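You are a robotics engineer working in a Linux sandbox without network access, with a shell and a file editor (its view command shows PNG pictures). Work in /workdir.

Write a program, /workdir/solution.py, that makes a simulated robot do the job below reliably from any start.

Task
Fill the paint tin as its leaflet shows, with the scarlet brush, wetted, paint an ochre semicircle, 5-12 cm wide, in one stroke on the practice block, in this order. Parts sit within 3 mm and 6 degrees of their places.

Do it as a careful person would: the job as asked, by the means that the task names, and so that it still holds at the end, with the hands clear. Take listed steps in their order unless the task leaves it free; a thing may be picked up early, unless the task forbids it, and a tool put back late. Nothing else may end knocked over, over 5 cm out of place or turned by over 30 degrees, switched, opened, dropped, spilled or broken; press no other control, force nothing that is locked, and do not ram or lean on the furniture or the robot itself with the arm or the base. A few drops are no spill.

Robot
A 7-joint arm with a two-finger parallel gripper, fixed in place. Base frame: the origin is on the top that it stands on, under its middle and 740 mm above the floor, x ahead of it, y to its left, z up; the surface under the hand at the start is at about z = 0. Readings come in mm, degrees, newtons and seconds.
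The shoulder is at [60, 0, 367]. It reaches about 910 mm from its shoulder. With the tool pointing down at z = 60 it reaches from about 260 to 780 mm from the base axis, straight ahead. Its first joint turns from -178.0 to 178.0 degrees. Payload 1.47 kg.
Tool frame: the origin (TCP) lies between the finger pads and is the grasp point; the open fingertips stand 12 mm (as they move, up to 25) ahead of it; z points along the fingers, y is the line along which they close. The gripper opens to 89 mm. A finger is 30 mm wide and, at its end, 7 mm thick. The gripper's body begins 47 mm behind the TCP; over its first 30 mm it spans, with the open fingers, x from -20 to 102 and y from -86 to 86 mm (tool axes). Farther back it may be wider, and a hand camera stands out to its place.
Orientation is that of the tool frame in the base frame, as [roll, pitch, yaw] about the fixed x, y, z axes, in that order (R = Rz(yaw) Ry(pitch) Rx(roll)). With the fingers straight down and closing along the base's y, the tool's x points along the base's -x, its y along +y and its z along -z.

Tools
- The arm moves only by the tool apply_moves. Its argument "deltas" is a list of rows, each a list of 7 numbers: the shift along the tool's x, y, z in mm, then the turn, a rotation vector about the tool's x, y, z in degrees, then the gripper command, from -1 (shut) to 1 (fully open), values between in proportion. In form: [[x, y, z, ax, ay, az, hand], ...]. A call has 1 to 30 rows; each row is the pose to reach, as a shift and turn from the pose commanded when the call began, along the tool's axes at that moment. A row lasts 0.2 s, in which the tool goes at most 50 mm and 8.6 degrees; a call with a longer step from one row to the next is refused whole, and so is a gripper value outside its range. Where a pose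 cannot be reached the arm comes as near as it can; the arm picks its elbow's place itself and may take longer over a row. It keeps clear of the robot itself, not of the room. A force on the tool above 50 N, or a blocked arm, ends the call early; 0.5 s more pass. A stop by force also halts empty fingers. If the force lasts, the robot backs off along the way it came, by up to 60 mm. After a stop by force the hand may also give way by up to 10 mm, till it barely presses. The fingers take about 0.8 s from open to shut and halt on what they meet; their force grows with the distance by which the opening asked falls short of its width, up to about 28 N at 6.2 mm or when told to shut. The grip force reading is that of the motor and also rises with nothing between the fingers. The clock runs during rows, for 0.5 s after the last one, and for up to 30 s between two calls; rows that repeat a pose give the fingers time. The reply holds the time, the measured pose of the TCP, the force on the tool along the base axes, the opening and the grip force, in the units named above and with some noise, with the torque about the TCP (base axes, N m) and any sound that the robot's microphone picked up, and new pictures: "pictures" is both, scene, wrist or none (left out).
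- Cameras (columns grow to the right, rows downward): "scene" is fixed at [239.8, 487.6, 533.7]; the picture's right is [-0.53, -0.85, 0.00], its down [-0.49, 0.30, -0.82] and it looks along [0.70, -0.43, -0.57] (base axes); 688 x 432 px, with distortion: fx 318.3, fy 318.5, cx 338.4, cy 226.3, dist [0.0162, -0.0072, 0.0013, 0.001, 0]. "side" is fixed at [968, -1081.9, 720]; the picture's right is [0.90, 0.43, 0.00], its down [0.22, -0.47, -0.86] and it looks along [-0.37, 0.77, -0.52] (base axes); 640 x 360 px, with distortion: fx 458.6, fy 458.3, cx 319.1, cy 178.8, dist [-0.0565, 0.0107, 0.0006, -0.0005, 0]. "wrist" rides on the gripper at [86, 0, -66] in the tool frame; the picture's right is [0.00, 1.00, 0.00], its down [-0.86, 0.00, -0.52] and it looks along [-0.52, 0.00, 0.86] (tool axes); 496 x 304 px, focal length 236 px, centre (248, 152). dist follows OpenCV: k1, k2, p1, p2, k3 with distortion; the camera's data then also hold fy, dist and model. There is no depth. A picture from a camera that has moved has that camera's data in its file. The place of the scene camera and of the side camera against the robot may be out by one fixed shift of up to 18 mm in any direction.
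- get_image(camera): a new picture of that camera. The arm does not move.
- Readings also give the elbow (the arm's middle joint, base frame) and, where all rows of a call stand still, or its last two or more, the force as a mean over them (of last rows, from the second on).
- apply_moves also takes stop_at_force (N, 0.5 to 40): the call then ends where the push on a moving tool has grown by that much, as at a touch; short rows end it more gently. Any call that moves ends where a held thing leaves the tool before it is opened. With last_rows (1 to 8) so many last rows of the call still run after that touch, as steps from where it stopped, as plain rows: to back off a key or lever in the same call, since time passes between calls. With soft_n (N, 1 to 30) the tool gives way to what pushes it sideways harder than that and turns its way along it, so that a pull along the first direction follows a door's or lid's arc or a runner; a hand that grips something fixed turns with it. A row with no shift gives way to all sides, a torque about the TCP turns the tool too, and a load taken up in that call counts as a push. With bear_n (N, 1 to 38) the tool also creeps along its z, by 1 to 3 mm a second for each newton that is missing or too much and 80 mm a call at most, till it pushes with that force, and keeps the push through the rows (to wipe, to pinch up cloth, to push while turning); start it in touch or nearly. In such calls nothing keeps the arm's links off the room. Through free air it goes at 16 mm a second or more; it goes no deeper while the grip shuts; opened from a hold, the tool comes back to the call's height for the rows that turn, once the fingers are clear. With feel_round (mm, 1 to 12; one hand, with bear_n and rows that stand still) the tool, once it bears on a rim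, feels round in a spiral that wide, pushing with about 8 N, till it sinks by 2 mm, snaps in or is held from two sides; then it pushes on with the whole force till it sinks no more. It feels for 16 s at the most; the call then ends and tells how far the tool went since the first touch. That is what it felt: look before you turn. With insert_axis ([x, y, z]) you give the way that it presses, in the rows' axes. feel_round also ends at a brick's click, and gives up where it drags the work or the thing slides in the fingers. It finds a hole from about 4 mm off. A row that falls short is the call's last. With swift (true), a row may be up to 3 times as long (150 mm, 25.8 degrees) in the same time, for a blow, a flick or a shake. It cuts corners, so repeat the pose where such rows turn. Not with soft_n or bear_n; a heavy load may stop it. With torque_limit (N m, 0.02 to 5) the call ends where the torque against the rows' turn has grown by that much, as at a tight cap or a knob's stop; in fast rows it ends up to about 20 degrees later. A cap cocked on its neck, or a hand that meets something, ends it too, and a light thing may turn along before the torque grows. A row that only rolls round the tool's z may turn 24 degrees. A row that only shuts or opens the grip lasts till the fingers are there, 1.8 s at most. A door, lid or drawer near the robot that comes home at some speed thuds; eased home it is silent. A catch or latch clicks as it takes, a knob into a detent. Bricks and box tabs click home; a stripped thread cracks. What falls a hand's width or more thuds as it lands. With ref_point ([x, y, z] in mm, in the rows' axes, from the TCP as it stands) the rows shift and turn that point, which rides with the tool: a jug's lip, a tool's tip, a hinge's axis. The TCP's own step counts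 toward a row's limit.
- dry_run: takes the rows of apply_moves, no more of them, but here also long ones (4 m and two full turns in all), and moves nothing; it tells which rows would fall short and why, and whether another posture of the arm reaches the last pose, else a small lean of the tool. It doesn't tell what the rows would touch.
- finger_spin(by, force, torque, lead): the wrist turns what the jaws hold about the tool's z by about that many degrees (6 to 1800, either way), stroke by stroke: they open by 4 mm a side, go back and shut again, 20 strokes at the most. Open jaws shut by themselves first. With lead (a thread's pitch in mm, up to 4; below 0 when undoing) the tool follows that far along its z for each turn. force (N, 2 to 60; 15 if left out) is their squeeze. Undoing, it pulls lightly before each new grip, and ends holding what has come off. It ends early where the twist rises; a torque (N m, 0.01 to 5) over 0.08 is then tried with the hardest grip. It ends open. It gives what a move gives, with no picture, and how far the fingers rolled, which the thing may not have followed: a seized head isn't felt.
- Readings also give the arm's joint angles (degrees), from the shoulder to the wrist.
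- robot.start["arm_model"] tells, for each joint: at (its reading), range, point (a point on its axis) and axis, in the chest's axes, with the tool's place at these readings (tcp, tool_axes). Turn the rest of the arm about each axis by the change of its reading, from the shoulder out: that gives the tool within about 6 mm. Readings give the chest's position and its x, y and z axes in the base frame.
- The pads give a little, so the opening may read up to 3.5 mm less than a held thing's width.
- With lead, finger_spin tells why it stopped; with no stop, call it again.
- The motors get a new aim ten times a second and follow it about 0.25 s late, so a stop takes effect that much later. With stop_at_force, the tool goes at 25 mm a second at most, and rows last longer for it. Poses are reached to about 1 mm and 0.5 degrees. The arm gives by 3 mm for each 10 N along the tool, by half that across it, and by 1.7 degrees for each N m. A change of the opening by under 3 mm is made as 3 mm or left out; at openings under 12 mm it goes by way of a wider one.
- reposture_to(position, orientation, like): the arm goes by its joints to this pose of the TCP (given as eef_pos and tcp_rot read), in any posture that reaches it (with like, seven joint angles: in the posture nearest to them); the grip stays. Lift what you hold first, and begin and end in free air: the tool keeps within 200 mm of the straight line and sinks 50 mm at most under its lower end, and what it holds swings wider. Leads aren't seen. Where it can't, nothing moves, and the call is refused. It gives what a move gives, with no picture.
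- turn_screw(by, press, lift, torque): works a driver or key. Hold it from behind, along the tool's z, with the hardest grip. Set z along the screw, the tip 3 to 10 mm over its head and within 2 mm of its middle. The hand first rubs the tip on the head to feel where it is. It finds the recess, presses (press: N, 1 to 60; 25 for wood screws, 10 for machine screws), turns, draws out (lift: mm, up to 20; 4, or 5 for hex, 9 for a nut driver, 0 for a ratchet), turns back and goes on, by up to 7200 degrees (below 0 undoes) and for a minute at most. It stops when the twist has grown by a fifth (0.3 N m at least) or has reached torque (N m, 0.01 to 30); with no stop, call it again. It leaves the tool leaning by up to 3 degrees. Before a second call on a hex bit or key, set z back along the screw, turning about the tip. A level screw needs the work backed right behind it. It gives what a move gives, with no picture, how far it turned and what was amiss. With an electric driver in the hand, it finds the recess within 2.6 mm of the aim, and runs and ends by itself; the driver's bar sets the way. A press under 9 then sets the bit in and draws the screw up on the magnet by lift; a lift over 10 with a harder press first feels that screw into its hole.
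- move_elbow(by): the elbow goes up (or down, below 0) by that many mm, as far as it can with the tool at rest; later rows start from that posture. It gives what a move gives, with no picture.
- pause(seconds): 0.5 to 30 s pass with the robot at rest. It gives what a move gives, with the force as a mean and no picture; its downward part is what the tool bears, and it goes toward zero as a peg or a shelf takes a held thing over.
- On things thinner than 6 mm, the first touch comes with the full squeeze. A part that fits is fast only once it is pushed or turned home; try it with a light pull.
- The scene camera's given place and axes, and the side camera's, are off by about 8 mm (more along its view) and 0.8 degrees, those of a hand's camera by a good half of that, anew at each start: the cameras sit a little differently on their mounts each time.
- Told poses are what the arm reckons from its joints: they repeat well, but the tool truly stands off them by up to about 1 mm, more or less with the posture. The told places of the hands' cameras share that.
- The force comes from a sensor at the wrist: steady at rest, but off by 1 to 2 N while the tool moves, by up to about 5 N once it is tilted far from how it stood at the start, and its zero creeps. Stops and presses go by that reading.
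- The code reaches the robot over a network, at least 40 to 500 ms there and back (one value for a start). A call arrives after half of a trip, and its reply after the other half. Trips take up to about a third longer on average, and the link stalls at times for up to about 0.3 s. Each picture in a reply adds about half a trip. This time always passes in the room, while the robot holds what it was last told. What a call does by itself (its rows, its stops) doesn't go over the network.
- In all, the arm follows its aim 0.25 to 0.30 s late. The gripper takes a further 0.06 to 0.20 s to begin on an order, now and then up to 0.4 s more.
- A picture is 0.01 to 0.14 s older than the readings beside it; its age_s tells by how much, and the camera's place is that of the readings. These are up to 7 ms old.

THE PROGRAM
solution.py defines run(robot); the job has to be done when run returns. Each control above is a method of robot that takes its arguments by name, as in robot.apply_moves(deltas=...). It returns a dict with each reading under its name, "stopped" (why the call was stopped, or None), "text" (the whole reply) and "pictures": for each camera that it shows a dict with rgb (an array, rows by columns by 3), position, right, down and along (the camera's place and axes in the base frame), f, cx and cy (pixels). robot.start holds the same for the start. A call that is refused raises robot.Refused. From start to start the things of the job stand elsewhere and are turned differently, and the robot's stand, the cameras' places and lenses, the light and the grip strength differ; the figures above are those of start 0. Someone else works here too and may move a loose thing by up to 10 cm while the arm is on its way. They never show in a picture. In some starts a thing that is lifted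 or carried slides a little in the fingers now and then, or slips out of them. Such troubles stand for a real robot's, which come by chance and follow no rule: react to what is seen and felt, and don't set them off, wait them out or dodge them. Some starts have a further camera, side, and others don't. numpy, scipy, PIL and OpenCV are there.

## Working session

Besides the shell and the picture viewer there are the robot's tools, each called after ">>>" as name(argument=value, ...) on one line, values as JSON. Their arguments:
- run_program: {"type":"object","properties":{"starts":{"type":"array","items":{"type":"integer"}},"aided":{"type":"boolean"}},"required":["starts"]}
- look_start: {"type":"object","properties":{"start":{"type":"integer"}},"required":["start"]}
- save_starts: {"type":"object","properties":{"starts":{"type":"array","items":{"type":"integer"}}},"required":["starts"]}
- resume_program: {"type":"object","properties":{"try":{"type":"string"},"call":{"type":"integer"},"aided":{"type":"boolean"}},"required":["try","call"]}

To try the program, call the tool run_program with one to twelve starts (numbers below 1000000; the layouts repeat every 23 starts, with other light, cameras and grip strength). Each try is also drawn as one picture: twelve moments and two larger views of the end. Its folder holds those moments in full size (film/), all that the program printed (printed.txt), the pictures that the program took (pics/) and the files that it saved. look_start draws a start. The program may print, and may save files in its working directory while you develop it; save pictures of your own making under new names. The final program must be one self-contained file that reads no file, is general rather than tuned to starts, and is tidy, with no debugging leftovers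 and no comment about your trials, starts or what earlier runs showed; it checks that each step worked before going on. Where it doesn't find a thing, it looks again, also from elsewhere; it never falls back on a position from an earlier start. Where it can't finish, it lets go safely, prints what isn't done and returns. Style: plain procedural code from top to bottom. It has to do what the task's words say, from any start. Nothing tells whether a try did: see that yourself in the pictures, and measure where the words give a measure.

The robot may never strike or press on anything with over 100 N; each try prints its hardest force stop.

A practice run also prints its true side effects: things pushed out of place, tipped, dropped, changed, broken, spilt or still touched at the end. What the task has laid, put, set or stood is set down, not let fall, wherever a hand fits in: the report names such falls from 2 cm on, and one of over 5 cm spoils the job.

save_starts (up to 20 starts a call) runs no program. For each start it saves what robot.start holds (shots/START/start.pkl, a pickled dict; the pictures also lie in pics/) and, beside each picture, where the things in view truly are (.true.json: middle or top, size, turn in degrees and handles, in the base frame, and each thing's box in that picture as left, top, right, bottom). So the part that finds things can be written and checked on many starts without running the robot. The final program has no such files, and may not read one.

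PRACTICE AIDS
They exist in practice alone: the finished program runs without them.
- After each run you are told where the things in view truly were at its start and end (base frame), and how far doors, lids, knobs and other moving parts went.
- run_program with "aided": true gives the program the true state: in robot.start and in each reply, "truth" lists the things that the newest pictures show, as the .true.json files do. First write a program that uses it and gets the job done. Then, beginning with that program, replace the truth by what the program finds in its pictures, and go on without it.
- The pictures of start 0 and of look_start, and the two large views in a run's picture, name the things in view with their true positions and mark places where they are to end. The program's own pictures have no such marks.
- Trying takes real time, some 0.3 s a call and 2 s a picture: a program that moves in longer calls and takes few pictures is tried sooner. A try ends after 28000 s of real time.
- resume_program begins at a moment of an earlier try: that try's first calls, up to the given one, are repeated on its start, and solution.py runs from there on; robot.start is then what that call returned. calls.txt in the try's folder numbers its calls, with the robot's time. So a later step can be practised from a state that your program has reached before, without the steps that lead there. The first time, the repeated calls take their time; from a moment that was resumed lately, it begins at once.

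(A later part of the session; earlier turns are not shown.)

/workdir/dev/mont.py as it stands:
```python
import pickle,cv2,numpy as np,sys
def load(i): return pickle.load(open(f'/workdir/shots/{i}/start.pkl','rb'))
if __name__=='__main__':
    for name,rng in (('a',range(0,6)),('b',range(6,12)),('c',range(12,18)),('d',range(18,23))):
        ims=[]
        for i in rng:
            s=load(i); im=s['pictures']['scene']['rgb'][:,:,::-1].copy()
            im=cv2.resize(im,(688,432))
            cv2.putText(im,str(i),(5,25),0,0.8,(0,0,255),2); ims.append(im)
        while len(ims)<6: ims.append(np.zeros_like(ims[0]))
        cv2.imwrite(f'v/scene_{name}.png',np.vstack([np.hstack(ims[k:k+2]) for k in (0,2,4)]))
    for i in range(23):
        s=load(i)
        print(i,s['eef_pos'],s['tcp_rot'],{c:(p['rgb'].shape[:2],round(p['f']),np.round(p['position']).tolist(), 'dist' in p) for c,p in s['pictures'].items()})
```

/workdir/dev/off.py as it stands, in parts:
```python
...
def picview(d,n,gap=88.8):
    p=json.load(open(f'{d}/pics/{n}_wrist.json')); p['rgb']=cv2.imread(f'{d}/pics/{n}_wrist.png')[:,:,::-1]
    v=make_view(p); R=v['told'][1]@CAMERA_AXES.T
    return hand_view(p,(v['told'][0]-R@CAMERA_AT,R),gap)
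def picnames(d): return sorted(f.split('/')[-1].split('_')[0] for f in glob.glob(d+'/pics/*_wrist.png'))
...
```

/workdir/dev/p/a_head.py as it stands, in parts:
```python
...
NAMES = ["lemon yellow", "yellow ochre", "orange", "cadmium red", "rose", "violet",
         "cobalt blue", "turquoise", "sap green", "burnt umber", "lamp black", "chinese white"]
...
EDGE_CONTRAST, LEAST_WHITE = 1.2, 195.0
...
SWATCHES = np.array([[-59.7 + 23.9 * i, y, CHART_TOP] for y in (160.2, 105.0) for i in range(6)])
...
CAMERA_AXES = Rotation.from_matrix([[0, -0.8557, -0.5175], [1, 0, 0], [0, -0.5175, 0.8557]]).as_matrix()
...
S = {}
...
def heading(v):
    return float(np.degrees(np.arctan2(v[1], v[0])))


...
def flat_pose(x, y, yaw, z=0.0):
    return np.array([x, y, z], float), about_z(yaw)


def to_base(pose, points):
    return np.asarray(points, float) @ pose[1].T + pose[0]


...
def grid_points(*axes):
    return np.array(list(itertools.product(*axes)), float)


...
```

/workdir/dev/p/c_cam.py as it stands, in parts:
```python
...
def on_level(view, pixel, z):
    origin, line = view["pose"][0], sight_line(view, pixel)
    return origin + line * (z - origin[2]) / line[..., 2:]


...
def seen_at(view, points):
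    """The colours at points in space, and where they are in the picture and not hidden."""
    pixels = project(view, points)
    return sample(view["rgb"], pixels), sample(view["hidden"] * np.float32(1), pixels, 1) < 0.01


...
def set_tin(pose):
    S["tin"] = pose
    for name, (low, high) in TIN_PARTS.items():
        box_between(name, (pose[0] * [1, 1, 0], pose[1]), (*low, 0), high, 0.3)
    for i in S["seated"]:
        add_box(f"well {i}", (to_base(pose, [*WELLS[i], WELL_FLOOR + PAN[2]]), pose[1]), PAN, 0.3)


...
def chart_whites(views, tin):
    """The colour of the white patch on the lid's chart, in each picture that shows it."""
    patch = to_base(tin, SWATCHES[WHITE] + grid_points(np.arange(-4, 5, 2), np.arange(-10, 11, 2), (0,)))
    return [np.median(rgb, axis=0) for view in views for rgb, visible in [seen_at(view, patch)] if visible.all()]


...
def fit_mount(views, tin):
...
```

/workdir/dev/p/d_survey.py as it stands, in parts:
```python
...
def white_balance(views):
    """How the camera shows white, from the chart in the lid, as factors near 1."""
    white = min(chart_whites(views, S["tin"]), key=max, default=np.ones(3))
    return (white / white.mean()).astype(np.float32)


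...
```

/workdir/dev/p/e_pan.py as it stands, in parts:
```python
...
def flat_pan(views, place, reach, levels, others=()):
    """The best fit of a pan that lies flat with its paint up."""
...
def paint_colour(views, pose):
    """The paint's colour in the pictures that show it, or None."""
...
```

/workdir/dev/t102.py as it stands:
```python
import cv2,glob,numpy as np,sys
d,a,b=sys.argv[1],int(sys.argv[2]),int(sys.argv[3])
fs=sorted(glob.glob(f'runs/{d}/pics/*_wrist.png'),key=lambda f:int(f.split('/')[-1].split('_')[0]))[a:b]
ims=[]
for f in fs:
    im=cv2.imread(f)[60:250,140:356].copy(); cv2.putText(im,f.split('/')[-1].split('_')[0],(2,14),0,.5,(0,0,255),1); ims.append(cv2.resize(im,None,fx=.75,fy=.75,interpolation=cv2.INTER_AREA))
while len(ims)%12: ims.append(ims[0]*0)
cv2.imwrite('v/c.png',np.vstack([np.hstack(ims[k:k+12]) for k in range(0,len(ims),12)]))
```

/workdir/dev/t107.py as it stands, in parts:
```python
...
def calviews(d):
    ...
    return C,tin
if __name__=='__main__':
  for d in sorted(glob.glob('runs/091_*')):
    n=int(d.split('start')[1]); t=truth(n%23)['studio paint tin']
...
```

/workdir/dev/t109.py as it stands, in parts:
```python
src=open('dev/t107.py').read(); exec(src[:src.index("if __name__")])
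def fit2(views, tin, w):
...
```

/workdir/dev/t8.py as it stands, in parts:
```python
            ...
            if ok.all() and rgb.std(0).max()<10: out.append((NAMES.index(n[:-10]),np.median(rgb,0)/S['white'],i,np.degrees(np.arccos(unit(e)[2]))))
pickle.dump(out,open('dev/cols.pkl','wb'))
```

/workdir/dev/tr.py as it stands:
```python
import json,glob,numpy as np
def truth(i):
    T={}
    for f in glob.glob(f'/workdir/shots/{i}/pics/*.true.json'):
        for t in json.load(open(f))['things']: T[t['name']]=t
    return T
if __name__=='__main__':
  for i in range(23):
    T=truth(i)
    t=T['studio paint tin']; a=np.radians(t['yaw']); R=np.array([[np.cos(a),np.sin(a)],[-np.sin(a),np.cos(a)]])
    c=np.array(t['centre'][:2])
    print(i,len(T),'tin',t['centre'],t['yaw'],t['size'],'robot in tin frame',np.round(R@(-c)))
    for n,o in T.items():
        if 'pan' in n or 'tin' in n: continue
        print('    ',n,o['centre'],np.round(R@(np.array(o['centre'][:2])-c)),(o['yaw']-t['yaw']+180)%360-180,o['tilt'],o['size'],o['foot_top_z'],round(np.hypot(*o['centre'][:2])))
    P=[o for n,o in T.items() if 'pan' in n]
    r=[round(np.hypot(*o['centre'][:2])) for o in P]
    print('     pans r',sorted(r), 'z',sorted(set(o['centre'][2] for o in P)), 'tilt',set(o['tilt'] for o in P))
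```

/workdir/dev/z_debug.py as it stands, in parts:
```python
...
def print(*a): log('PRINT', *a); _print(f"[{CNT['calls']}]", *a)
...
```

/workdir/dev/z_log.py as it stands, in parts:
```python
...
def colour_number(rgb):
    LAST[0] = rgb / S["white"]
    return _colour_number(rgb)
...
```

>>> run_program(starts=[163,162,416,441,452,483,466,429,211,417], aided=false)

```text
start 163: the program ran to its end; ended at 1088 s after 565 calls; force stops 0; side effects: none; picture: runs/099_start163/film.png
truly, at the start (base frame, mm): studio paint tin middle [490.0, 230.0, 17.0], turned 0.0 degrees; lemon yellow whole pan middle [389.0, 127.0, 6.0], turned 126.0 degrees; yellow ochre whole pan middle [165.0, 206.0, 18.0], turned 116.0 degrees; orange whole pan middle [450.0, 475.0, 13.0], turned -22.0 degrees; cadmium red whole pan middle [193.0, 417.0, 18.0], turned 153.0 degrees; rose whole pan middle [169.0, 153.0, 18.0], turned -171.0 degrees; violet whole pan middle [568.0, 135.0, 13.0], turned 155.0 degrees; cobalt blue whole pan middle [245.0, 424.0, 18.0], turned -46.0 degrees; turquoise whole pan middle [119.0, 257.0, 18.0], turned -43.0 degrees; sap green whole pan middle [236.0, 217.0, 18.0], turned 142.0 degrees; burnt umber whole pan middle [297.0, 122.0, 10.0], turned 122.0 degrees; lamp black whole pan middle [235.0, 134.0, 13.0], turned 141.0 degrees; chinese white whole pan middle [367.0, 345.0, 18.0], turned -120.0 degrees; travel brush tube middle [290.0, 380.0, 24.0], turned 0.0 degrees; scarlet brush middle [765.0, 320.0, 27.0], turned 180.0 degrees; practice block middle [695.0, 220.0, 16.0], turned 0.0 degrees
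truly, at the end (base frame, mm): studio paint tin middle [490.0, 230.0, 17.0], turned 0.0 degrees; lemon yellow whole pan middle [431.0, 266.0, 22.0], turned -180.0 degrees; yellow ochre whole pan middle [455.0, 266.0, 22.0], turned 0.0 degrees; orange whole pan middle [478.0, 266.0, 22.0], turned -180.0 degrees; cadmium red whole pan middle [503.0, 266.0, 22.0], turned 0.0 degrees; rose whole pan middle [526.0, 266.0, 22.0], turned -179.0 degrees; violet whole pan middle [549.0, 266.0, 22.0], turned -180.0 degrees; cobalt blue whole pan middle [431.0, 221.0, 22.0], turned 180.0 degrees; turquoise whole pan middle [455.0, 220.0, 22.0], turned 0.0 degrees; sap green whole pan middle [478.0, 220.0, 22.0], turned 180.0 degrees; burnt umber whole pan middle [502.0, 220.0, 22.0], turned 0.0 degrees; lamp black whole pan middle [526.0, 220.0, 22.0], turned 0.0 degrees; chinese white whole pan middle [550.0, 220.0, 22.0], turned 180.0 degrees; travel brush tube middle [490.0, 184.0, 21.0], turned 0.0 degrees; scarlet brush middle [769.0, 319.0, 27.0], turned 179.0 degrees; practice block middle [787.0, 211.0, 16.0], turned 0.0 degrees
The tin is filled and the semicircle is painted.

start 162: the program ran to its end; ended at 4165 s after 2011 calls; force stops 0; side effects: none; picture: runs/099_start162/film.png
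truly, at the start (base frame, mm): studio paint tin middle [490.0, 230.0, 17.0], turned 0.0 degrees; lemon yellow whole pan middle [285.0, 69.0, 6.0], turned 3.0 degrees; yellow ochre whole pan middle [175.0, 28.0, 6.0], turned -94.0 degrees; orange whole pan middle [516.0, 447.0, 18.0], turned -37.0 degrees; cadmium red whole pan middle [254.0, 426.0, 18.0], turned -70.0 degrees; rose whole pan middle [158.0, 193.0, 18.0], turned 166.0 degrees; violet whole pan middle [276.0, 250.0, 18.0], turned -150.0 degrees; cobalt blue whole pan middle [190.0, 420.0, 18.0], turned -53.0 degrees; turquoise whole pan middle [224.0, 256.0, 18.0], turned 140.0 degrees; sap green whole pan middle [363.0, 257.0, 18.0], turned 170.0 degrees; burnt umber whole pan middle [191.0, 138.0, 14.0], turned 6.0 degrees; lamp black whole pan middle [509.0, 129.0, 12.0], turned -28.0 degrees; chinese white whole pan middle [373.0, 408.0, 18.0], turned 90.0 degrees; travel brush tube middle [290.0, 380.0, 24.0], turned 0.0 degrees; scarlet brush middle [765.0, 320.0, 27.0], turned 180.0 degrees; practice block middle [695.0, 220.0, 16.0], turned 0.0 degrees
truly, at the end (base frame, mm): studio paint tin middle [490.0, 230.0, 17.0], turned 0.0 degrees; lemon yellow whole pan middle [430.0, 266.0, 22.0], turned 180.0 degrees; yellow ochre whole pan middle [454.0, 265.0, 22.0], turned -180.0 degrees; orange whole pan middle [525.0, 348.0, 29.0], turned 11.0 degrees; cadmium red whole pan middle [254.0, 426.0, 18.0], turned -70.0 degrees; rose whole pan middle [158.0, 193.0, 18.0], turned 166.0 degrees; violet whole pan middle [276.0, 250.0, 18.0], turned -150.0 degrees; cobalt blue whole pan middle [190.0, 420.0, 18.0], turned -53.0 degrees; turquoise whole pan middle [224.0, 256.0, 18.0], turned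 140.0 degrees; sap green whole pan middle [363.0, 257.0, 18.0], turned 170.0 degrees; burnt umber whole pan middle [191.0, 138.0, 14.0], turned 6.0 degrees; lamp black whole pan middle [509.0, 129.0, 12.0], turned -28.0 degrees; chinese white whole pan middle [373.0, 408.0, 18.0], turned 90.0 degrees; travel brush tube middle [290.0, 380.0, 24.0], turned 0.0 degrees; scarlet brush middle [765.0, 320.0, 27.0], turned 180.0 degrees; practice block middle [695.0, 220.0, 16.0], turned 0.0 degrees
Trying again: the arm stopped on its way (the held thing left the tool; the commanded pose is now the measured one)
Trying again: a pan was not found
Trying again: a pan was not found
Trying again: a pan was not found
Trying again: a pan was not found
Trying again: a pan was not found
Trying again: a pan was not found
Trying again: a pan was not found
Trying again: a pan was not found
Trying again: a pan was not found
Not done: the orange pan, the cadmium red pan, the rose pan, the violet pan, the cobalt blue pan, the turquoise pan, the sap green pan, the burnt umber pan, the lamp black pan, the chinese white pan, the tube, the semicircle, putting the brush back

start 416: the program ran to its end; ended at 1093 s after 574 calls; force stops 0; side effects: none; picture: runs/099_start416/film.png
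truly, at the start (base frame, mm): studio paint tin middle [490.0, 230.0, 17.0], turned 0.0 degrees; lemon yellow whole pan middle [389.0, 127.0, 6.0], turned 126.0 degrees; yellow ochre whole pan middle [165.0, 206.0, 18.0], turned 116.0 degrees; orange whole pan middle [450.0, 475.0, 13.0], turned -22.0 degrees; cadmium red whole pan middle [193.0, 417.0, 18.0], turned 153.0 degrees; rose whole pan middle [169.0, 153.0, 18.0], turned -171.0 degrees; violet whole pan middle [568.0, 135.0, 13.0], turned 155.0 degrees; cobalt blue whole pan middle [245.0, 424.0, 18.0], turned -46.0 degrees; turquoise whole pan middle [119.0, 257.0, 18.0], turned -43.0 degrees; sap green whole pan middle [236.0, 217.0, 18.0], turned 142.0 degrees; burnt umber whole pan middle [297.0, 122.0, 10.0], turned 122.0 degrees; lamp black whole pan middle [235.0, 134.0, 13.0], turned 141.0 degrees; chinese white whole pan middle [367.0, 345.0, 18.0], turned -120.0 degrees; travel brush tube middle [290.0, 380.0, 24.0], turned 0.0 degrees; scarlet brush middle [765.0, 320.0, 27.0], turned 180.0 degrees; practice block middle [695.0, 220.0, 16.0], turned 0.0 degrees
truly, at the end (base frame, mm): studio paint tin middle [490.0, 230.0, 17.0], turned 0.0 degrees; lemon yellow whole pan middle [431.0, 266.0, 22.0], turned 180.0 degrees; yellow ochre whole pan middle [454.0, 266.0, 22.0], turned 0.0 degrees; orange whole pan middle [478.0, 265.0, 22.0], turned 180.0 degrees; cadmium red whole pan middle [502.0, 265.0, 22.0], turned 0.0 degrees; rose whole pan middle [526.0, 265.0, 22.0], turned -180.0 degrees; violet whole pan middle [549.0, 265.0, 22.0], turned -180.0 degrees; cobalt blue whole pan middle [431.0, 220.0, 22.0], turned 180.0 degrees; turquoise whole pan middle [454.0, 219.0, 22.0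], turned 0.0 degrees; sap green whole pan middle [478.0, 219.0, 22.0], turned 180.0 degrees; burnt umber whole pan middle [502.0, 220.0, 22.0], turned 0.0 degrees; lamp black whole pan middle [526.0, 219.0, 22.0], turned 0.0 degrees; chinese white whole pan middle [550.0, 219.0, 22.0], turned 180.0 degrees; travel brush tube middle [490.0, 184.0, 21.0], turned 0.0 degrees; scarlet brush middle [768.0, 318.0, 27.0], turned -131.0 degrees; practice block middle [695.0, 220.0, 16.0], turned 0.0 degrees
Trying again: it did not go into its place
The tin is filled and the semicircle is painted.

start 441: the program ran to its end; ended at 1082 s after 551 calls; force stops 0; side effects: none; picture: runs/099_start441/film.png
truly, at the start (base frame, mm): studio paint tin middle [227.0, 415.0, 17.0], turned -91.0 degrees; lemon yellow whole pan middle [150.0, 785.0, 18.0], turned 30.0 degrees; yellow ochre whole pan middle [212.0, 551.0, 18.0], turned 108.0 degrees; orange whole pan middle [431.0, 302.0, 18.0], turned -9.0 degrees; cadmium red whole pan middle [276.0, 562.0, 18.0], turned 91.0 degrees; rose whole pan middle [147.0, 558.0, 18.0], turned 40.0 degrees; violet whole pan middle [253.0, 784.0, 18.0], turned -153.0 degrees; cobalt blue whole pan middle [416.0, 664.0, 18.0], turned 107.0 degrees; turquoise whole pan middle [130.0, 707.0, 10.0], turned 166.0 degrees; sap green whole pan middle [244.0, 687.0, 18.0], turned 178.0 degrees; burnt umber whole pan middle [224.0, 600.0, 18.0], turned -64.0 degrees; lamp black whole pan middle [131.0, 502.0, 12.0], turned -51.0 degrees; chinese white whole pan middle [447.0, 559.0, 18.0], turned -12.0 degrees; travel brush tube middle [380.0, 613.0, 24.0], turned -91.0 degrees; scarlet brush middle [313.0,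 139.0, 27.0], turned 89.0 degrees; practice block middle [214.0, 210.0, 16.0], turned -91.0 degrees
truly, at the end (base frame, mm): studio paint tin middle [227.0, 415.0, 17.0], turned -91.0 degrees; lemon yellow whole pan middle [264.0, 474.0, 22.0], turned 89.0 degrees; yellow ochre whole pan middle [263.0, 450.0, 22.0], turned 89.0 degrees; orange whole pan middle [262.0, 426.0, 22.0], turned 89.0 degrees; cadmium red whole pan middle [283.0, 554.0, 18.0], turned 90.0 degrees; rose whole pan middle [262.0, 402.0, 22.0], turned -91.0 degrees; violet whole pan middle [253.0, 784.0, 18.0], turned -153.0 degrees; cobalt blue whole pan middle [416.0, 664.0, 18.0], turned 107.0 degrees; turquoise whole pan middle [86.0, 597.0, 6.0], turned 81.0 degrees; sap green whole pan middle [244.0, 687.0, 18.0], turned 178.0 degrees; burnt umber whole pan middle [224.0, 600.0, 18.0], turned -64.0 degrees; lamp black whole pan middle [53.0, 560.0, 6.0], turned -24.0 degrees; chinese white whole pan middle [447.0, 559.0, 18.0], turned -12.0 degrees; travel brush tube middle [380.0, 613.0, 24.0], turned -91.0 degrees; scarlet brush middle [313.0, 139.0, 27.0], turned 89.0 degrees; practice block middle [214.0, 210.0, 16.0], turned -91.0 degrees
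Trying again: the fingers did not shut on the thing
Not done: the rose pan, the violet pan, the cobalt blue pan, the turquoise pan, the sap green pan, the burnt umber pan, the lamp black pan, the chinese white pan, the tube, the semicircle, putting the brush back

start 452: the program ran to its end; ended at 1099 s after 484 calls; force stops 0; side effects: none; picture: runs/099_start452/film.png
truly, at the start (base frame, mm): studio paint tin middle [241.0, 354.0, 17.0], turned -89.0 degrees; lemon yellow whole pan middle [259.0, 739.0, 18.0], turned 170.0 degrees; yellow ochre whole pan middle [254.0, 499.0, 18.0], turned 24.0 degrees; orange whole pan middle [339.0, 518.0, 18.0], turned 148.0 degrees; cadmium red whole pan middle [342.0, 737.0, 18.0], turned -51.0 degrees; rose whole pan middle [219.0, 699.0, 18.0], turned 163.0 degrees; violet whole pan middle [148.0, 592.0, 14.0], turned -96.0 degrees; cobalt blue whole pan middle [279.0, 654.0, 18.0], turned 89.0 degrees; turquoise whole pan middle [46.0, 587.0, 6.0], turned -63.0 degrees; sap green whole pan middle [145.0, 440.0, 13.0], turned -75.0 degrees; burnt umber whole pan middle [81.0, 255.0, 6.0], turned -100.0 degrees; lamp black whole pan middle [172.0, 495.0, 18.0], turned 90.0 degrees; chinese white whole pan middle [421.0, 559.0, 18.0], turned -174.0 degrees; travel brush tube middle [389.0, 556.0, 24.0], turned -89.0 degrees; scarlet brush middle [335.0, 80.0, 27.0], turned 91.0 degrees; practice block middle [234.0, 149.0, 16.0], turned -89.0 degrees
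truly, at the end (base frame, mm): studio paint tin middle [241.0, 354.0, 17.0], turned -89.0 degrees; lemon yellow whole pan middle [277.0, 415.0, 22.0], turned 90.0 degrees; yellow ochre whole pan middle [276.0, 390.0, 22.0], turned 91.0 degrees; orange whole pan middle [277.0, 367.0, 22.0], turned 91.0 degrees; cadmium red whole pan middle [277.0, 343.0, 22.0], turned 90.0 degrees; rose whole pan middle [278.0, 319.0, 22.0], turned -89.0 degrees; violet whole pan middle [278.0, 295.0, 22.0], turned -89.0 degrees; cobalt blue whole pan middle [231.0, 414.0, 22.0], turned 91.0 degrees; turquoise whole pan middle [231.0, 390.0, 22.0], turned -89.0 degrees; sap green whole pan middle [231.0, 367.0, 22.0], turned 91.0 degrees; burnt umber whole pan middle [232.0, 342.0, 22.0], turned 90.0 degrees; lamp black whole pan middle [232.0, 318.0, 22.0], turned -89.0 degrees; chinese white whole pan middle [232.0, 295.0, 22.0], turned 91.0 degrees; travel brush tube middle [195.0, 354.0, 20.0], turned -89.0 degrees; scarlet brush middle [335.0, 79.0, 27.0], turned 91.0 degrees; practice block middle [234.0, 149.0, 16.0], turned -89.0 degrees
The tin is filled and the semicircle is painted.

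start 483: the program ran to its end; ended at 977 s after 485 calls; force stops 0; side effects: none; picture: runs/099_start483/film.png
truly, at the start (base frame, mm): studio paint tin middle [501.0, -149.0, 17.0], turned -45.0 degrees; lemon yellow whole pan middle [238.0, 6.0, 18.0], turned -120.0 degrees; yellow ochre whole pan middle [226.0, 84.0, 18.0], turned 141.0 degrees; orange whole pan middle [423.0, 45.0, 18.0], turned -73.0 degrees; cadmium red whole pan middle [348.0, 174.0, 18.0], turned 84.0 degrees; rose whole pan middle [233.0, -52.0, 6.0], turned 75.0 degrees; violet whole pan middle [253.0, -119.0, 6.0], turned -110.0 degrees; cobalt blue whole pan middle [371.0, 127.0, 18.0], turned -123.0 degrees; turquoise whole pan middle [346.0, -29.0, 18.0], turned -84.0 degrees; sap green whole pan middle [408.0, -73.0, 18.0], turned -130.0 degrees; burnt umber whole pan middle [418.0, -207.0, 6.0], turned 23.0 degrees; lamp black whole pan middle [482.0, -267.0, 6.0], turned -143.0 degrees; chinese white whole pan middle [644.0, 14.0, 18.0], turned 107.0 degrees; travel brush tube middle [468.0, 99.0, 24.0], turned -45.0 degrees; scarlet brush middle [759.0, -281.0, 27.0], turned 135.0 degrees; practice block middle [638.0, -302.0, 16.0], turned -45.0 degrees
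truly, at the end (base frame, mm): studio paint tin middle [502.0, -149.0, 17.0], turned -45.0 degrees; lemon yellow whole pan middle [486.0, -82.0, 22.0], turned -45.0 degrees; yellow ochre whole pan middle [503.0, -98.0, 22.0], turned -45.0 degrees; orange whole pan middle [519.0, -116.0, 22.0], turned -45.0 degrees; cadmium red whole pan middle [536.0, -132.0, 22.0], turned -45.0 degrees; rose whole pan middle [552.0, -149.0, 22.0], turned -45.0 degrees; violet whole pan middle [569.0, -166.0, 22.0], turned -45.0 degrees; cobalt blue whole pan middle [453.0, -114.0, 22.0], turned -45.0 degrees; turquoise whole pan middle [469.0, -131.0, 22.0], turned -45.0 degrees; sap green whole pan middle [486.0, -148.0, 22.0], turned -46.0 degrees; burnt umber whole pan middle [503.0, -165.0, 22.0], turned -45.0 degrees; lamp black whole pan middle [520.0, -181.0, 22.0], turned -45.0 degrees; chinese white whole pan middle [537.0, -198.0, 22.0], turned 135.0 degrees; travel brush tube middle [470.0, -182.0, 21.0], turned -45.0 degrees; scarlet brush middle [759.0, -284.0, 27.0], turned -153.0 degrees; practice block middle [638.0, -302.0, 16.0], turned -45.0 degrees
The tin is filled and the semicircle is painted.

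start 466: the program ran to its end; ended at 1056 s after 538 calls; force stops 0; side effects: none; picture: runs/099_start466/film.png
truly, at the start (base frame, mm): studio paint tin middle [429.0, 81.0, 17.0], turned -134.0 degrees; lemon yellow whole pan middle [584.0, 229.0, 18.0], turned 117.0 degrees; yellow ochre whole pan middle [404.0, 208.0, 10.0], turned -54.0 degrees; orange whole pan middle [667.0, 13.0, 18.0], turned -162.0 degrees; cadmium red whole pan middle [766.0, 237.0, 18.0], turned 23.0 degrees; rose whole pan middle [565.0, 276.0, 18.0], turned 74.0 degrees; violet whole pan middle [391.0, 416.0, 6.0], turned -81.0 degrees; cobalt blue whole pan middle [762.0, 127.0, 18.0], turned 119.0 degrees; turquoise whole pan middle [460.0, 274.0, 6.0], turned -47.0 degrees; sap green whole pan middle [522.0, 191.0, 18.0], turned -131.0 degrees; burnt umber whole pan middle [642.0, 351.0, 18.0], turned 94.0 degrees; lamp black whole pan middle [585.0, 323.0, 18.0], turned 103.0 degrees; chinese white whole pan middle [645.0, 138.0, 18.0], turned 146.0 degrees; travel brush tube middle [677.0, 120.0, 24.0], turned -134.0 degrees; scarlet brush middle [303.0, -179.0, 27.0], turned 46.0 degrees; practice block middle [280.0, -59.0, 16.0], turned -134.0 degrees
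truly, at the end (base frame, mm): studio paint tin middle [430.0, 81.0, 17.0], turned -134.0 degrees; lemon yellow whole pan middle [497.0, 100.0, 22.0], turned 46.0 degrees; yellow ochre whole pan middle [480.0, 82.0, 22.0], turned 46.0 degrees; orange whole pan middle [464.0, 66.0, 22.0], turned -134.0 degrees; cadmium red whole pan middle [447.0, 48.0, 22.0], turned -134.0 degrees; rose whole pan middle [430.0, 31.0, 22.0], turned 46.0 degrees; violet whole pan middle [414.0, 14.0, 22.0], turned -134.0 degrees; cobalt blue whole pan middle [464.0, 132.0, 22.0], turned 46.0 degrees; turquoise whole pan middle [447.0, 115.0, 22.0], turned -134.0 degrees; sap green whole pan middle [431.0, 98.0, 22.0], turned -134.0 degrees; burnt umber whole pan middle [414.0, 80.0, 22.0], turned -134.0 degrees; lamp black whole pan middle [398.0, 63.0, 22.0], turned 46.0 degrees; chinese white whole pan middle [381.0, 46.0, 22.0], turned 46.0 degrees; travel brush tube middle [396.0, 114.0, 21.0], turned -134.0 degrees; scarlet brush middle [304.0, -178.0, 27.0], turned 46.0 degrees; practice block middle [280.0, -59.0, 16.0], turned -134.0 degrees
Trying again: the arm stopped on its way (the held thing left the tool; the commanded pose is now the measured one)
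Trying again: the thing slipped out of the fingers
Trying again: the pan did not show as it was
The tin is filled and the semicircle is painted.

start 429: the program ran to its end; ended at 975 s after 513 calls; force stops 0; side effects: none; picture: runs/099_start429/film.png
truly, at the start (base frame, mm): studio paint tin middle [242.0, 354.0, 17.0], turned -89.0 degrees; lemon yellow whole pan middle [260.0, 739.0, 18.0], turned 170.0 degrees; yellow ochre whole pan middle [255.0, 499.0, 18.0], turned 24.0 degrees; orange whole pan middle [339.0, 518.0, 18.0], turned 148.0 degrees; cadmium red whole pan middle [343.0, 737.0, 18.0], turned -51.0 degrees; rose whole pan middle [219.0, 698.0, 18.0], turned 163.0 degrees; violet whole pan middle [148.0, 592.0, 14.0], turned -97.0 degrees; cobalt blue whole pan middle [280.0, 654.0, 18.0], turned 89.0 degrees; turquoise whole pan middle [46.0, 587.0, 6.0], turned -63.0 degrees; sap green whole pan middle [146.0, 440.0, 13.0], turned -75.0 degrees; burnt umber whole pan middle [81.0, 255.0, 6.0], turned -100.0 degrees; lamp black whole pan middle [172.0, 495.0, 18.0], turned 90.0 degrees; chinese white whole pan middle [421.0, 559.0, 18.0], turned -174.0 degrees; travel brush tube middle [389.0, 556.0, 24.0], turned -89.0 degrees; scarlet brush middle [335.0, 80.0, 27.0], turned 91.0 degrees; practice block middle [234.0, 149.0, 16.0], turned -89.0 degrees
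truly, at the end (base frame, mm): studio paint tin middle [242.0, 354.0, 17.0], turned -89.0 degrees; lemon yellow whole pan middle [277.0, 413.0, 22.0], turned 91.0 degrees; yellow ochre whole pan middle [277.0, 391.0, 22.0], turned 91.0 degrees; orange whole pan middle [278.0, 366.0, 22.0], turned 91.0 degrees; cadmium red whole pan middle [278.0, 343.0, 22.0], turned 91.0 degrees; rose whole pan middle [279.0, 318.0, 22.0], turned -89.0 degrees; violet whole pan middle [279.0, 295.0, 22.0], turned 91.0 degrees; cobalt blue whole pan middle [231.0, 414.0, 22.0], turned 91.0 degrees; turquoise whole pan middle [232.0, 390.0, 22.0], turned -89.0 degrees; sap green whole pan middle [232.0, 365.0, 22.0], turned 91.0 degrees; burnt umber whole pan middle [232.0, 342.0, 22.0], turned 91.0 degrees; lamp black whole pan middle [233.0, 318.0, 22.0], turned -89.0 degrees; chinese white whole pan middle [233.0, 294.0, 22.0], turned 91.0 degrees; travel brush tube middle [196.0, 354.0, 20.0], turned -89.0 degrees; scarlet brush middle [336.0, 82.0, 27.0], turned 90.0 degrees; practice block middle [234.0, 149.0, 16.0], turned -89.0 degrees
Trying again: the pan did not show as it was
The tin is filled and the semicircle is painted.

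start 211: the program ran to its end; ended at 1142 s after 581 calls; force stops 0; side effects: none; picture: runs/099_start211/film.png
truly, at the start (base frame, mm): studio paint tin middle [227.0, 415.0, 17.0], turned -91.0 degrees; lemon yellow whole pan middle [150.0, 785.0, 18.0], turned 30.0 degrees; yellow ochre whole pan middle [213.0, 551.0, 18.0], turned 108.0 degrees; orange whole pan middle [431.0, 302.0, 18.0], turned -9.0 degrees; cadmium red whole pan middle [276.0, 562.0, 18.0], turned 91.0 degrees; rose whole pan middle [148.0, 558.0, 18.0], turned 40.0 degrees; violet whole pan middle [253.0, 784.0, 18.0], turned -153.0 degrees; cobalt blue whole pan middle [416.0, 664.0, 18.0], turned 106.0 degrees; turquoise whole pan middle [130.0, 707.0, 10.0], turned 166.0 degrees; sap green whole pan middle [245.0, 687.0, 18.0], turned 178.0 degrees; burnt umber whole pan middle [224.0, 600.0, 18.0], turned -64.0 degrees; lamp black whole pan middle [131.0, 502.0, 12.0], turned -51.0 degrees; chinese white whole pan middle [447.0, 559.0, 18.0], turned -12.0 degrees; travel brush tube middle [380.0, 613.0, 24.0], turned -91.0 degrees; scarlet brush middle [313.0, 139.0, 27.0], turned 89.0 degrees; practice block middle [214.0, 210.0, 16.0], turned -91.0 degrees
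truly, at the end (base frame, mm): studio paint tin middle [227.0, 415.0, 17.0], turned -91.0 degrees; lemon yellow whole pan middle [264.0, 474.0, 22.0], turned 89.0 degrees; yellow ochre whole pan middle [263.0, 451.0, 22.0], turned 89.0 degrees; orange whole pan middle [262.0, 426.0, 22.0], turned 89.0 degrees; cadmium red whole pan middle [262.0, 402.0, 22.0], turned -91.0 degrees; rose whole pan middle [262.0, 379.0, 22.0], turned -91.0 degrees; violet whole pan middle [262.0, 355.0, 22.0], turned -90.0 degrees; cobalt blue whole pan middle [217.0, 474.0, 22.0], turned 89.0 degrees; turquoise whole pan middle [217.0, 451.0, 22.0], turned 89.0 degrees; sap green whole pan middle [216.0, 427.0, 22.0], turned 89.0 degrees; burnt umber whole pan middle [217.0, 404.0, 22.0], turned 89.0 degrees; lamp black whole pan middle [216.0, 379.0, 22.0], turned -91.0 degrees; chinese white whole pan middle [215.0, 356.0, 22.0], turned 89.0 degrees; travel brush tube middle [181.0, 416.0, 20.0], turned -91.0 degrees; scarlet brush middle [312.0, 140.0, 27.0], turned 91.0 degrees; practice block middle [214.0, 210.0, 16.0], turned -91.0 degrees
Trying again: the brush did not take up enough paint
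The tin is filled and the semicircle is painted.

start 417: the program ran to its end; ended at 1088 s after 533 calls; force stops 0; side effects: none; picture: runs/099_start417/film.png
truly, at the start (base frame, mm): studio paint tin middle [230.0, 360.0, 17.0], turned -90.0 degrees; lemon yellow whole pan middle [247.0, 553.0, 18.0], turned 79.0 degrees; yellow ochre whole pan middle [129.0, 636.0, 11.0], turned 50.0 degrees; orange whole pan middle [454.0, 579.0, 18.0], turned 126.0 degrees; cadmium red whole pan middle [281.0, 724.0, 18.0], turned -98.0 degrees; rose whole pan middle [63.0, 560.0, 6.0], turned 177.0 degrees; violet whole pan middle [200.0, 514.0, 18.0], turned 165.0 degrees; cobalt blue whole pan middle [331.0, 706.0, 18.0], turned 2.0 degrees; turquoise whole pan middle [222.0, 743.0, 18.0], turned -116.0 degrees; sap green whole pan middle [150.0, 493.0, 18.0], turned -147.0 degrees; burnt umber whole pan middle [200.0, 678.0, 18.0], turned 47.0 degrees; lamp black whole pan middle [127.0, 692.0, 6.0], turned 170.0 degrees; chinese white whole pan middle [469.0, 382.0, 16.0], turned -119.0 degrees; travel brush tube middle [380.0, 560.0, 24.0], turned -90.0 degrees; scarlet brush middle [320.0, 85.0, 27.0], turned 90.0 degrees; practice block middle [220.0, 155.0, 16.0], turned -90.0 degrees
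truly, at the end (base frame, mm): studio paint tin middle [230.0, 359.0, 17.0], turned -90.0 degrees; lemon yellow whole pan middle [267.0, 418.0, 22.0], turned 90.0 degrees; yellow ochre whole pan middle [266.0, 395.0, 22.0], turned -90.0 degrees; orange whole pan middle [267.0, 372.0, 22.0], turned 90.0 degrees; cadmium red whole pan middle [267.0, 348.0, 22.0], turned 90.0 degrees; rose whole pan middle [267.0, 323.0, 22.0], turned 90.0 degrees; violet whole pan middle [267.0, 299.0, 22.0], turned 90.0 degrees; cobalt blue whole pan middle [220.0, 418.0, 22.0], turned -90.0 degrees; turquoise whole pan middle [221.0, 395.0, 22.0], turned -90.0 degrees; sap green whole pan middle [221.0, 371.0, 22.0], turned -90.0 degrees; burnt umber whole pan middle [221.0, 347.0, 22.0], turned 90.0 degrees; lamp black whole pan middle [221.0, 323.0, 22.0], turned -90.0 degrees; chinese white whole pan middle [221.0, 299.0, 22.0], turned 90.0 degrees; travel brush tube middle [184.0, 360.0, 20.0], turned -90.0 degrees; scarlet brush middle [321.0, 85.0, 27.0], turned 90.0 degrees; practice block middle [220.0, 155.0, 16.0], turned -90.0 degrees
Trying again: the fingers met something on the way down
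The tin is filled and the semicircle is painted.
```

```bash
cd /workdir; ls runs/099_start441/pics | grep -c wrist.png; python3 dev/t102.py 099_start441 2 74
```

```text
111
```

View /workdir/v/c.png

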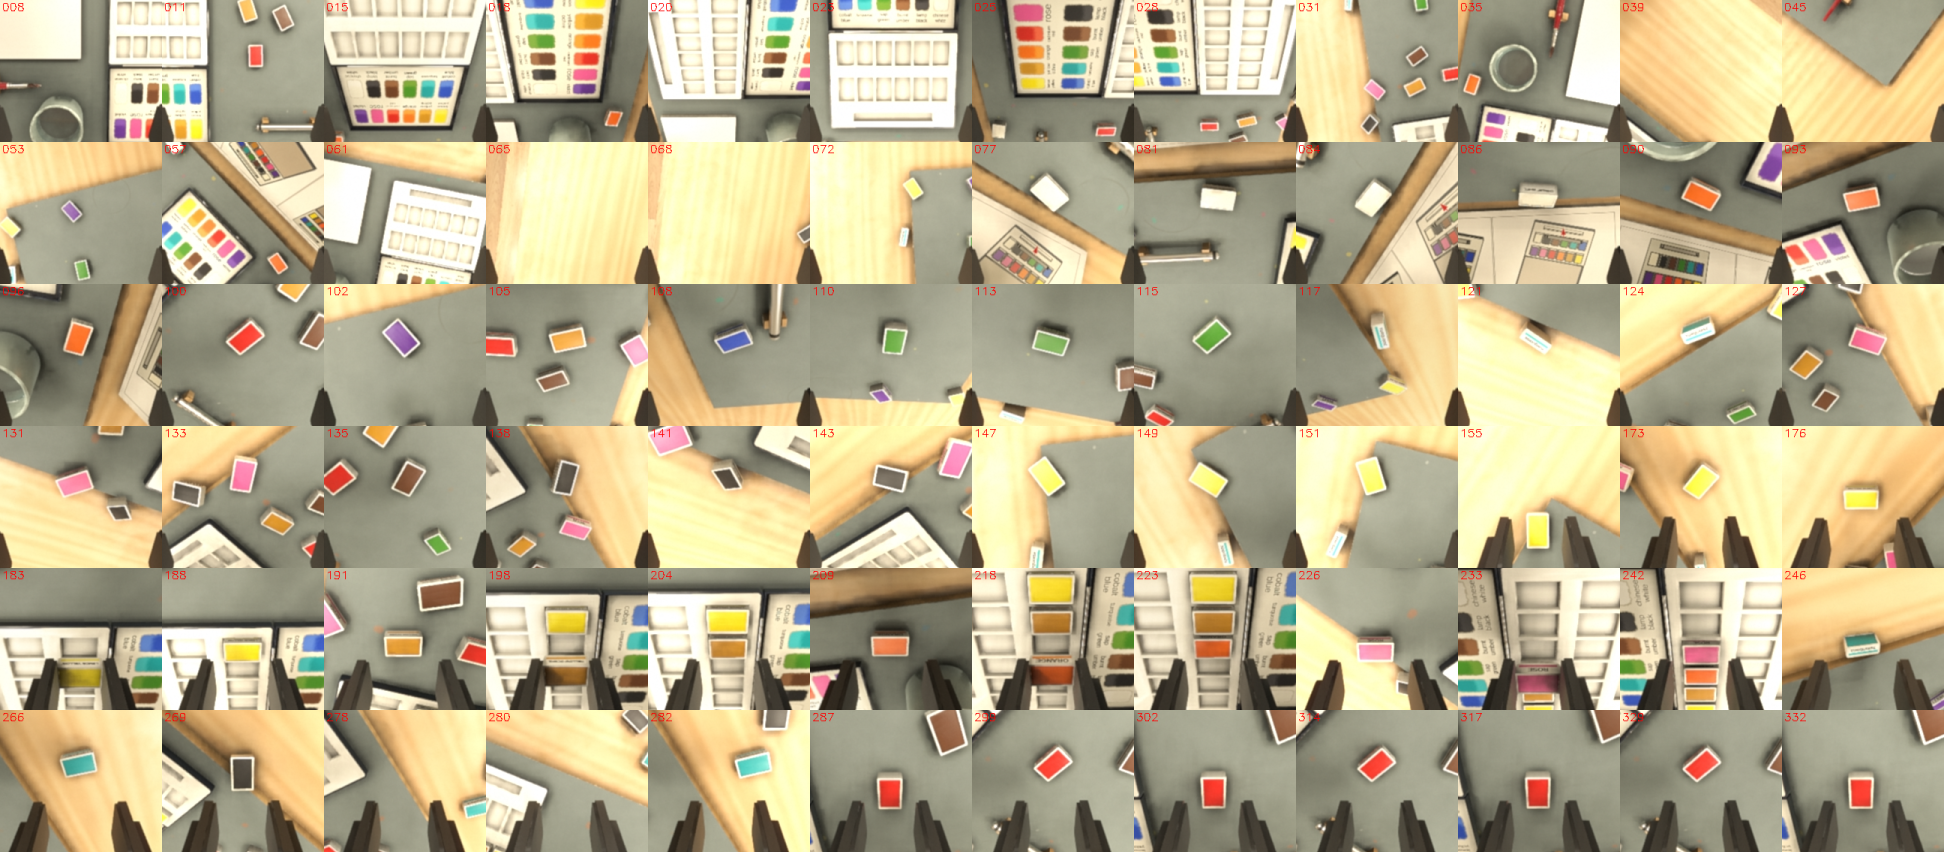

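```bash
cd /workdir && cat > dev/t110.py <<'E'
src=open('dev/t107.py').read(); exec(src[:src.index("if __name__")])
OUT=[]
for d in sorted(glob.glob('runs/091_*')+glob.glob('runs/099_*')):
    n=int(d.split('start')[1]); T=truth(n%23)
    C,tin=calviews(d); tin=fit_mount(C,tin); set_tin(tin); names=sorted(picnames(d),key=int)
    S['gain']=max(1.0, LEAST_WHITE / float(np.median(chart_whites(C, tin))))
    V=[picview(d,k) for k in names[10:55]]
    sv=[v for v in V[:16] if v['told'][0][2]>250]
    S['white']=white_balance(sv)
    sw=[]
    for i in range(12):
        patch = to_base(tin, SWATCHES[i] + grid_points(np.arange(-4, 5, 2), np.arange(-10, 11, 2), (0,)))
        sw.append([np.median(rgb,axis=0) for v in sv+[picview(d,k) for k in names[2:10]] for rgb,vis in [seen_at(v,patch)] if vis.all()])
    rows=[]
    for v in V:
        if v['told'][0][2]>200: continue
        R=v['told'][1]@CAMERA_AXES.T
        c=on_level(v,v['centre']+[0,-0.08*236],17)
        for i,name in enumerate(NAMES):
            t=T[name+' whole pan']
            if np.linalg.norm(c[:2]-t['centre'][:2])<45 and t['tilt']<3:
                S['block']=flat_pose(5000,0,0)
                sc,pose=flat_pan([v],np.array(t['centre']),1.6,[round(t['centre'][2]-5.6)])
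                if sc>60:
                    rgb=paint_colour([v],pose)
                    if rgb is not None: rows.append((i,rgb))
    OUT.append((d,S['gain'],S['white'],sw,rows)); print(d,S['gain'],S['white'],len(rows),[(i,colour_number(r),r) for i,r in rows if colour_number(r)!=i],flush=True)
pickle.dump(OUT,open('dev/cols.pkl','wb'))
E
timeout 560 python3 dev/t110.py
```

```text
runs/091_start159 1.0 [1.04 1.02 0.95] 24 []
runs/091_start160 1.0 [1.05 1.01 0.93] 19 []
runs/091_start161 1.0 [1.08 1.03 0.89] 23 []
runs/091_start162 1.0674763976948327 [1.04 1.03 0.93] 23 []
runs/091_start163 2.0270023347883463 [1.05 1.02 0.94] 17 []
runs/091_start164 1.0 [1.06 1.03 0.91] 22 []
runs/091_start165 1.0333986280349745 [1.05 1.   0.95] 23 []
runs/091_start166 1.0 [1. 1. 1.] 20 []
runs/091_start167 1.0 [1.1 1.  0.9] 21 []
runs/091_start168 1.0 [1.04 1.03 0.94] 28 []
runs/091_start169 1.0 [1.01 1.02 0.97] 22 []
runs/091_start170 1.0945808163310053 [1.06 1.01 0.94] 24 []
runs/099_start162 1.0503890037401171 [1.03 1.02 0.95] 22 []
runs/099_start163 2.008236909197882 [1.05 1.01 0.94] 16 []
runs/099_start211 1.0 [1.03 1.01 0.96] 24 []
runs/099_start416 1.0 [1.03 1.02 0.95] 16 []
runs/099_start417 1.0 [1.04 1.02 0.94] 25 []
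runs/099_start429 1.0 [0.95 1.03 1.02] 24 []
runs/099_start441 1.0 [1.01 1.01 0.99] 22 [(4, 3, array([253.95, 118.32, 156.44], dtype=float32)), (4, 3, array([255.  , 143.94, 171.42], dtype=float32)), (4, 3, array([254.79, 132.47, 176.45], dtype=float32)), (9, 2, array([136.  ,  85.96,  55.94], dtype=float32))]
runs/099_start452 1.0900693849252925 [1.05 1.03 0.92] 22 []
runs/099_start466 1.0 [1.16 1.02 0.83] 18 [(11, 7, array([254.64, 254.68, 225.14], dtype=float32))]
runs/099_start483 1.0 [1.   1.02 0.98] 24 []
```

```bash
cd /workdir && cat > dev/t111.py <<'E'
exec(open('dev/off.py').read())
OUT=pickle.load(open('dev/cols.pkl','rb'))
def hue(rgb): r,g,b=rgb; return heading([r-(g+b)/2,.866*(g-b)])
for i in range(12):
    A=np.array([[hue(r/w),np.ptp(r/w),(r/w).max(),(r/w).min(),int(d.split('start')[1])] for d,g,w,sw,rows in OUT for k,r in rows if k==i])
    if i==7: A[:,0]%=360
    print(NAMES[i].ljust(14),len(A),*[f'{n} {np.percentile(A[:,j],[0,5,50,95,100]).round()}' for j,n in enumerate(('hue','chroma','max','min'))], A[[A[:,0].argmin(),A[:,0].argmax()],4])
print()
for d,g,w,sw,rows in OUT:
    print(d[-3:],w,'whites',np.array(sorted(sw[11],key=max))[[0,len(sw[11])//2]].round().tolist(),' '.join('%d:%4.0f/%s'%(i,np.median([hue(r/w) for r in sw[i]]),'%4.0f'%np.median([hue(r/w) for k,r in rows if k==i]) if any(k==i for k,_ in rows) else '   -') for i in (0,1,2,3,4,5,6,9)))
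E
python3 dev/t111.py
```

```text
lemon yellow   76 hue [55. 55. 58. 61. 63.] chroma [111. 120. 149. 186. 195.] max [194. 200. 237. 255. 263.] min [ 35.  41.  79. 131. 135.] [452. 211.]
yellow ochre   40 hue [33. 34. 37. 38. 40.] chroma [ 84.  97. 126. 160. 173.] max [136. 151. 196. 242. 255.] min [ 26.  41.  66. 103. 122.] [160. 166.]
orange         48 hue [14. 16. 20. 21. 25.] chroma [104. 126. 172. 193. 211.] max [186. 203. 228. 253. 254.] min [ 35.  39.  54. 104. 139.] [483. 159.]
cadmium red    35 hue [-2. -0.  1.  3.  4.] chroma [ 97. 120. 146. 184. 201.] max [164. 173. 213. 250. 255.] min [ 41.  44.  60.  94. 116.] [168. 441.]
rose           39 hue [-52. -38. -31. -22. -15.] chroma [ 77.  88. 108. 128. 135.] max [149. 156. 221. 253. 255.] min [ 61.  64. 107. 143. 144.] [466. 441.]
violet         19 hue [-101.  -99.  -96.  -88.  -78.] chroma [ 75.  78.  97. 109. 124.] max [133. 139. 179. 211. 222.] min [ 53.  58.  83. 113. 125.] [169. 441.]
cobalt blue    40 hue [-130. -130. -129. -128. -128.] chroma [108. 110. 139. 163. 166.] max [168. 176. 201. 251. 260.] min [ 42.  45.  63.  98. 133.] [429. 159.]
turquoise      30 hue [180. 180. 187. 188. 188.] chroma [ 92.  95. 112. 136. 139.] max [141. 156. 179. 226. 231.] min [ 47.  48.  65. 103. 119.] [166. 168.]
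sap green      42 hue [ 94.  99. 109. 115. 116.] chroma [ 57.  58.  78.  97. 109.] max [103. 118. 151. 185. 212.] min [ 39.  45.  69. 118. 133.] [441. 168.]
burnt umber    23 hue [ 8.  9. 17. 21. 21.] chroma [25. 27. 47. 71. 79.] max [ 88.  94. 119. 145. 150.] min [ 50.  53.  69. 104. 110.] [483. 441.]
lamp black     31 hue [-139. -133.  -84.   -8.   -5.] chroma [1. 1. 3. 7. 8.] max [ 55.  56.  79. 114. 117.] min [ 51.  54.  75. 109. 111.] [168. 466.]
chinese white  56 hue [-170. -162.  -35.   77.  127.] chroma [ 0.  1.  4. 29. 52.] max [176. 197. 239. 266. 277.] min [172. 192. 229. 249. 255.] [167. 159.]

159 [1.04 1.02 0.95] whites [[215.0, 208.0, 188.0], [245.0, 238.0, 216.0]] 0:  56/  60 1:  39/   - 2:  23/  25 3:   2/   1 4: -30/ -32 5: -94/ -93 6:-131/-129 9:  20/  19
160 [1.05 1.01 0.93] whites [[195.0, 185.0, 168.0], [217.0, 208.0, 189.0]] 0:  56/  57 1:  39/  35 2:  23/  21 3:   2/   1 4: -31/   - 5: -95/ -96 6:-131/-129 9:  20/  17
161 [1.08 1.03 0.89] whites [[233.0, 224.0, 194.0], [246.0, 237.0, 207.0]] 0:  58/  56 1:  40/  36 2:  24/  21 3:   2/   1 4: -33/ -38 5: -96/ -98 6:-131/-129 9:  20/  13
162 [1.04 1.03 0.93] whites [[184.0, 181.0, 165.0], [203.0, 201.0, 183.0]] 0:  56/  59 1:  39/  37 2:  23/  19 3:   2/   1 4: -32/ -28 5: -95/ -97 6:-131/-129 9:  18/   -
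163 [1.05 1.02 0.94] whites [[183.0, 178.0, 164.0], [211.0, 205.0, 189.0]] 0:  56/  57 1:  39/  36 2:  22/   - 3:   2/   1 4: -33/ -31 5: -96/   - 6:-131/-129 9:  20/   -
164 [1.06 1.03 0.91] whites [[200.0, 194.0, 171.0], [240.0, 234.0, 208.0]] 0:  57/  59 1:  40/   - 2:  23/  21 3:   2/   1 4: -32/ -34 5: -96/ -96 6:-131/-129 9:  19/  15
165 [1.05 1.   0.95] whites [[197.0, 188.0, 176.0], [213.0, 203.0, 191.0]] 0:  56/  58 1:  39/  37 2:  23/  19 3:   2/   0 4: -32/ -33 5: -95/ -97 6:-131/-129 9:  19/  17
166 [1. 1. 1.] whites [[220.0, 213.0, 194.0], [251.0, 245.0, 224.0]] 0:  57/  60 1:  39/  36 2:  25/   - 3:   3/   3 4: -24/ -30 5: -89/ -89 6:-132/-130 9:  21/  20
167 [1.1 1.  0.9] whites [[207.0, 188.0, 166.0], [227.0, 206.0, 182.0]] 0:  56/  59 1:  40/   - 2:  24/  18 3:   2/   1 4: -31/ -38 5: -95/ -99 6:-131/-129 9:  19/  17
168 [1.04 1.03 0.94] whites [[198.0, 196.0, 179.0], [230.0, 228.0, 207.0]] 0:  56/  59 1:  38/  35 2:  23/  18 3:   2/   0 4: -33/ -29 5: -96/ -97 6:-131/-129 9:  19/  17
169 [1.01 1.02 0.97] whites [[196.0, 199.0, 188.0], [213.0, 216.0, 206.0]] 0:  56/  56 1:  40/  36 2:  23/  20 3:   2/   - 4: -33/ -36 5: -96/-101 6:-131/-130 9:  19/  14
170 [1.06 1.01 0.94] whites [[201.0, 191.0, 175.0], [223.0, 212.0, 196.0]] 0:  56/  58 1:  39/  38 2:  23/  19 3:   2/   1 4: -32/   - 5: -96/ -96 6:-131/-129 9:  19/  17
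162 [1.03 1.02 0.95] whites [[181.0, 179.0, 163.0], [207.0, 205.0, 187.0]] 0:  56/  57 1:  39/  38 2:  23/  19 3:   2/   1 4: -30/ -27 5: -94/ -94 6:-131/-129 9:  20/   -
163 [1.05 1.01 0.94] whites [[181.0, 175.0, 161.0], [211.0, 203.0, 188.0]] 0:  56/  57 1:  39/  36 2:  23/   - 3:   2/   1 4: -32/ -29 5: -96/   - 6:-131/-129 9:  20/   -
211 [1.03 1.01 0.96] whites [[189.0, 181.0, 168.0], [226.0, 218.0, 203.0]] 0:  56/  60 1:  39/  35 2:  24/  19 3:   2/   1 4: -30/ -30 5: -94/ -95 6:-131/-129 9:  20/  18
416 [1.03 1.02 0.95] whites [[229.0, 219.0, 203.0], [254.0, 250.0, 233.0]] 0:  54/  60 1:  37/  33 2:  22/   - 3:   1/   1 4: -31/ -29 5: -94/   - 6:-131/-128 9:  18/   -
417 [1.04 1.02 0.94] whites [[198.0, 193.0, 173.0], [223.0, 218.0, 197.0]] 0:  57/  59 1:  40/   - 2:  24/  21 3:   2/   1 4: -30/ -30 5: -95/ -95 6:-132/-130 9:  20/  18
429 [0.95 1.03 1.02] whites [[171.0, 186.0, 183.0], [198.0, 214.0, 212.0]] 0:  56/  55 1:  39/  38 2:  23/  20 3:   1/  -0 4: -33/ -34 5: -97/   - 6:-132/-130 9:  19/  11
441 [1.01 1.01 0.99] whites [[242.0, 228.0, 191.0], [255.0, 246.0, 209.0]] 0:  58/  60 1:  38/  35 2:  26/  20 3:   4/   4 4: -20/ -17 5: -80/ -78 6:-132/-129 9:  22/  21
452 [1.05 1.03 0.92] whites [[187.0, 181.0, 160.0], [210.0, 205.0, 185.0]] 0:  57/  56 1:  39/  36 2:  24/  21 3:   2/   1 4: -31/ -33 5: -94/   - 6:-131/-129 9:  19/  13
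466 [1.16 1.02 0.83] whites [[222.0, 193.0, 154.0], [247.0, 215.0, 174.0]] 0:  57/  60 1:  39/   - 2:  24/  20 3:   3/   1 4: -31/ -42 5: -93/ -97 6:-131/-129 9:  20/  16
483 [1.   1.02 0.98] whites [[189.0, 193.0, 184.0], [212.0, 216.0, 207.0]] 0:  56/  56 1:  39/  36 2:  23/  17 3:   1/   1 4: -33/ -33 5: -97/ -97 6:-131/-129 9:  19/   8
```

```bash
cd /workdir && ls runs/099_start162/pics | grep -c wrist.png; python3 dev/t102.py 099_start162 52 148; du -sh runs
```

```text
707
2.2G	runs
```

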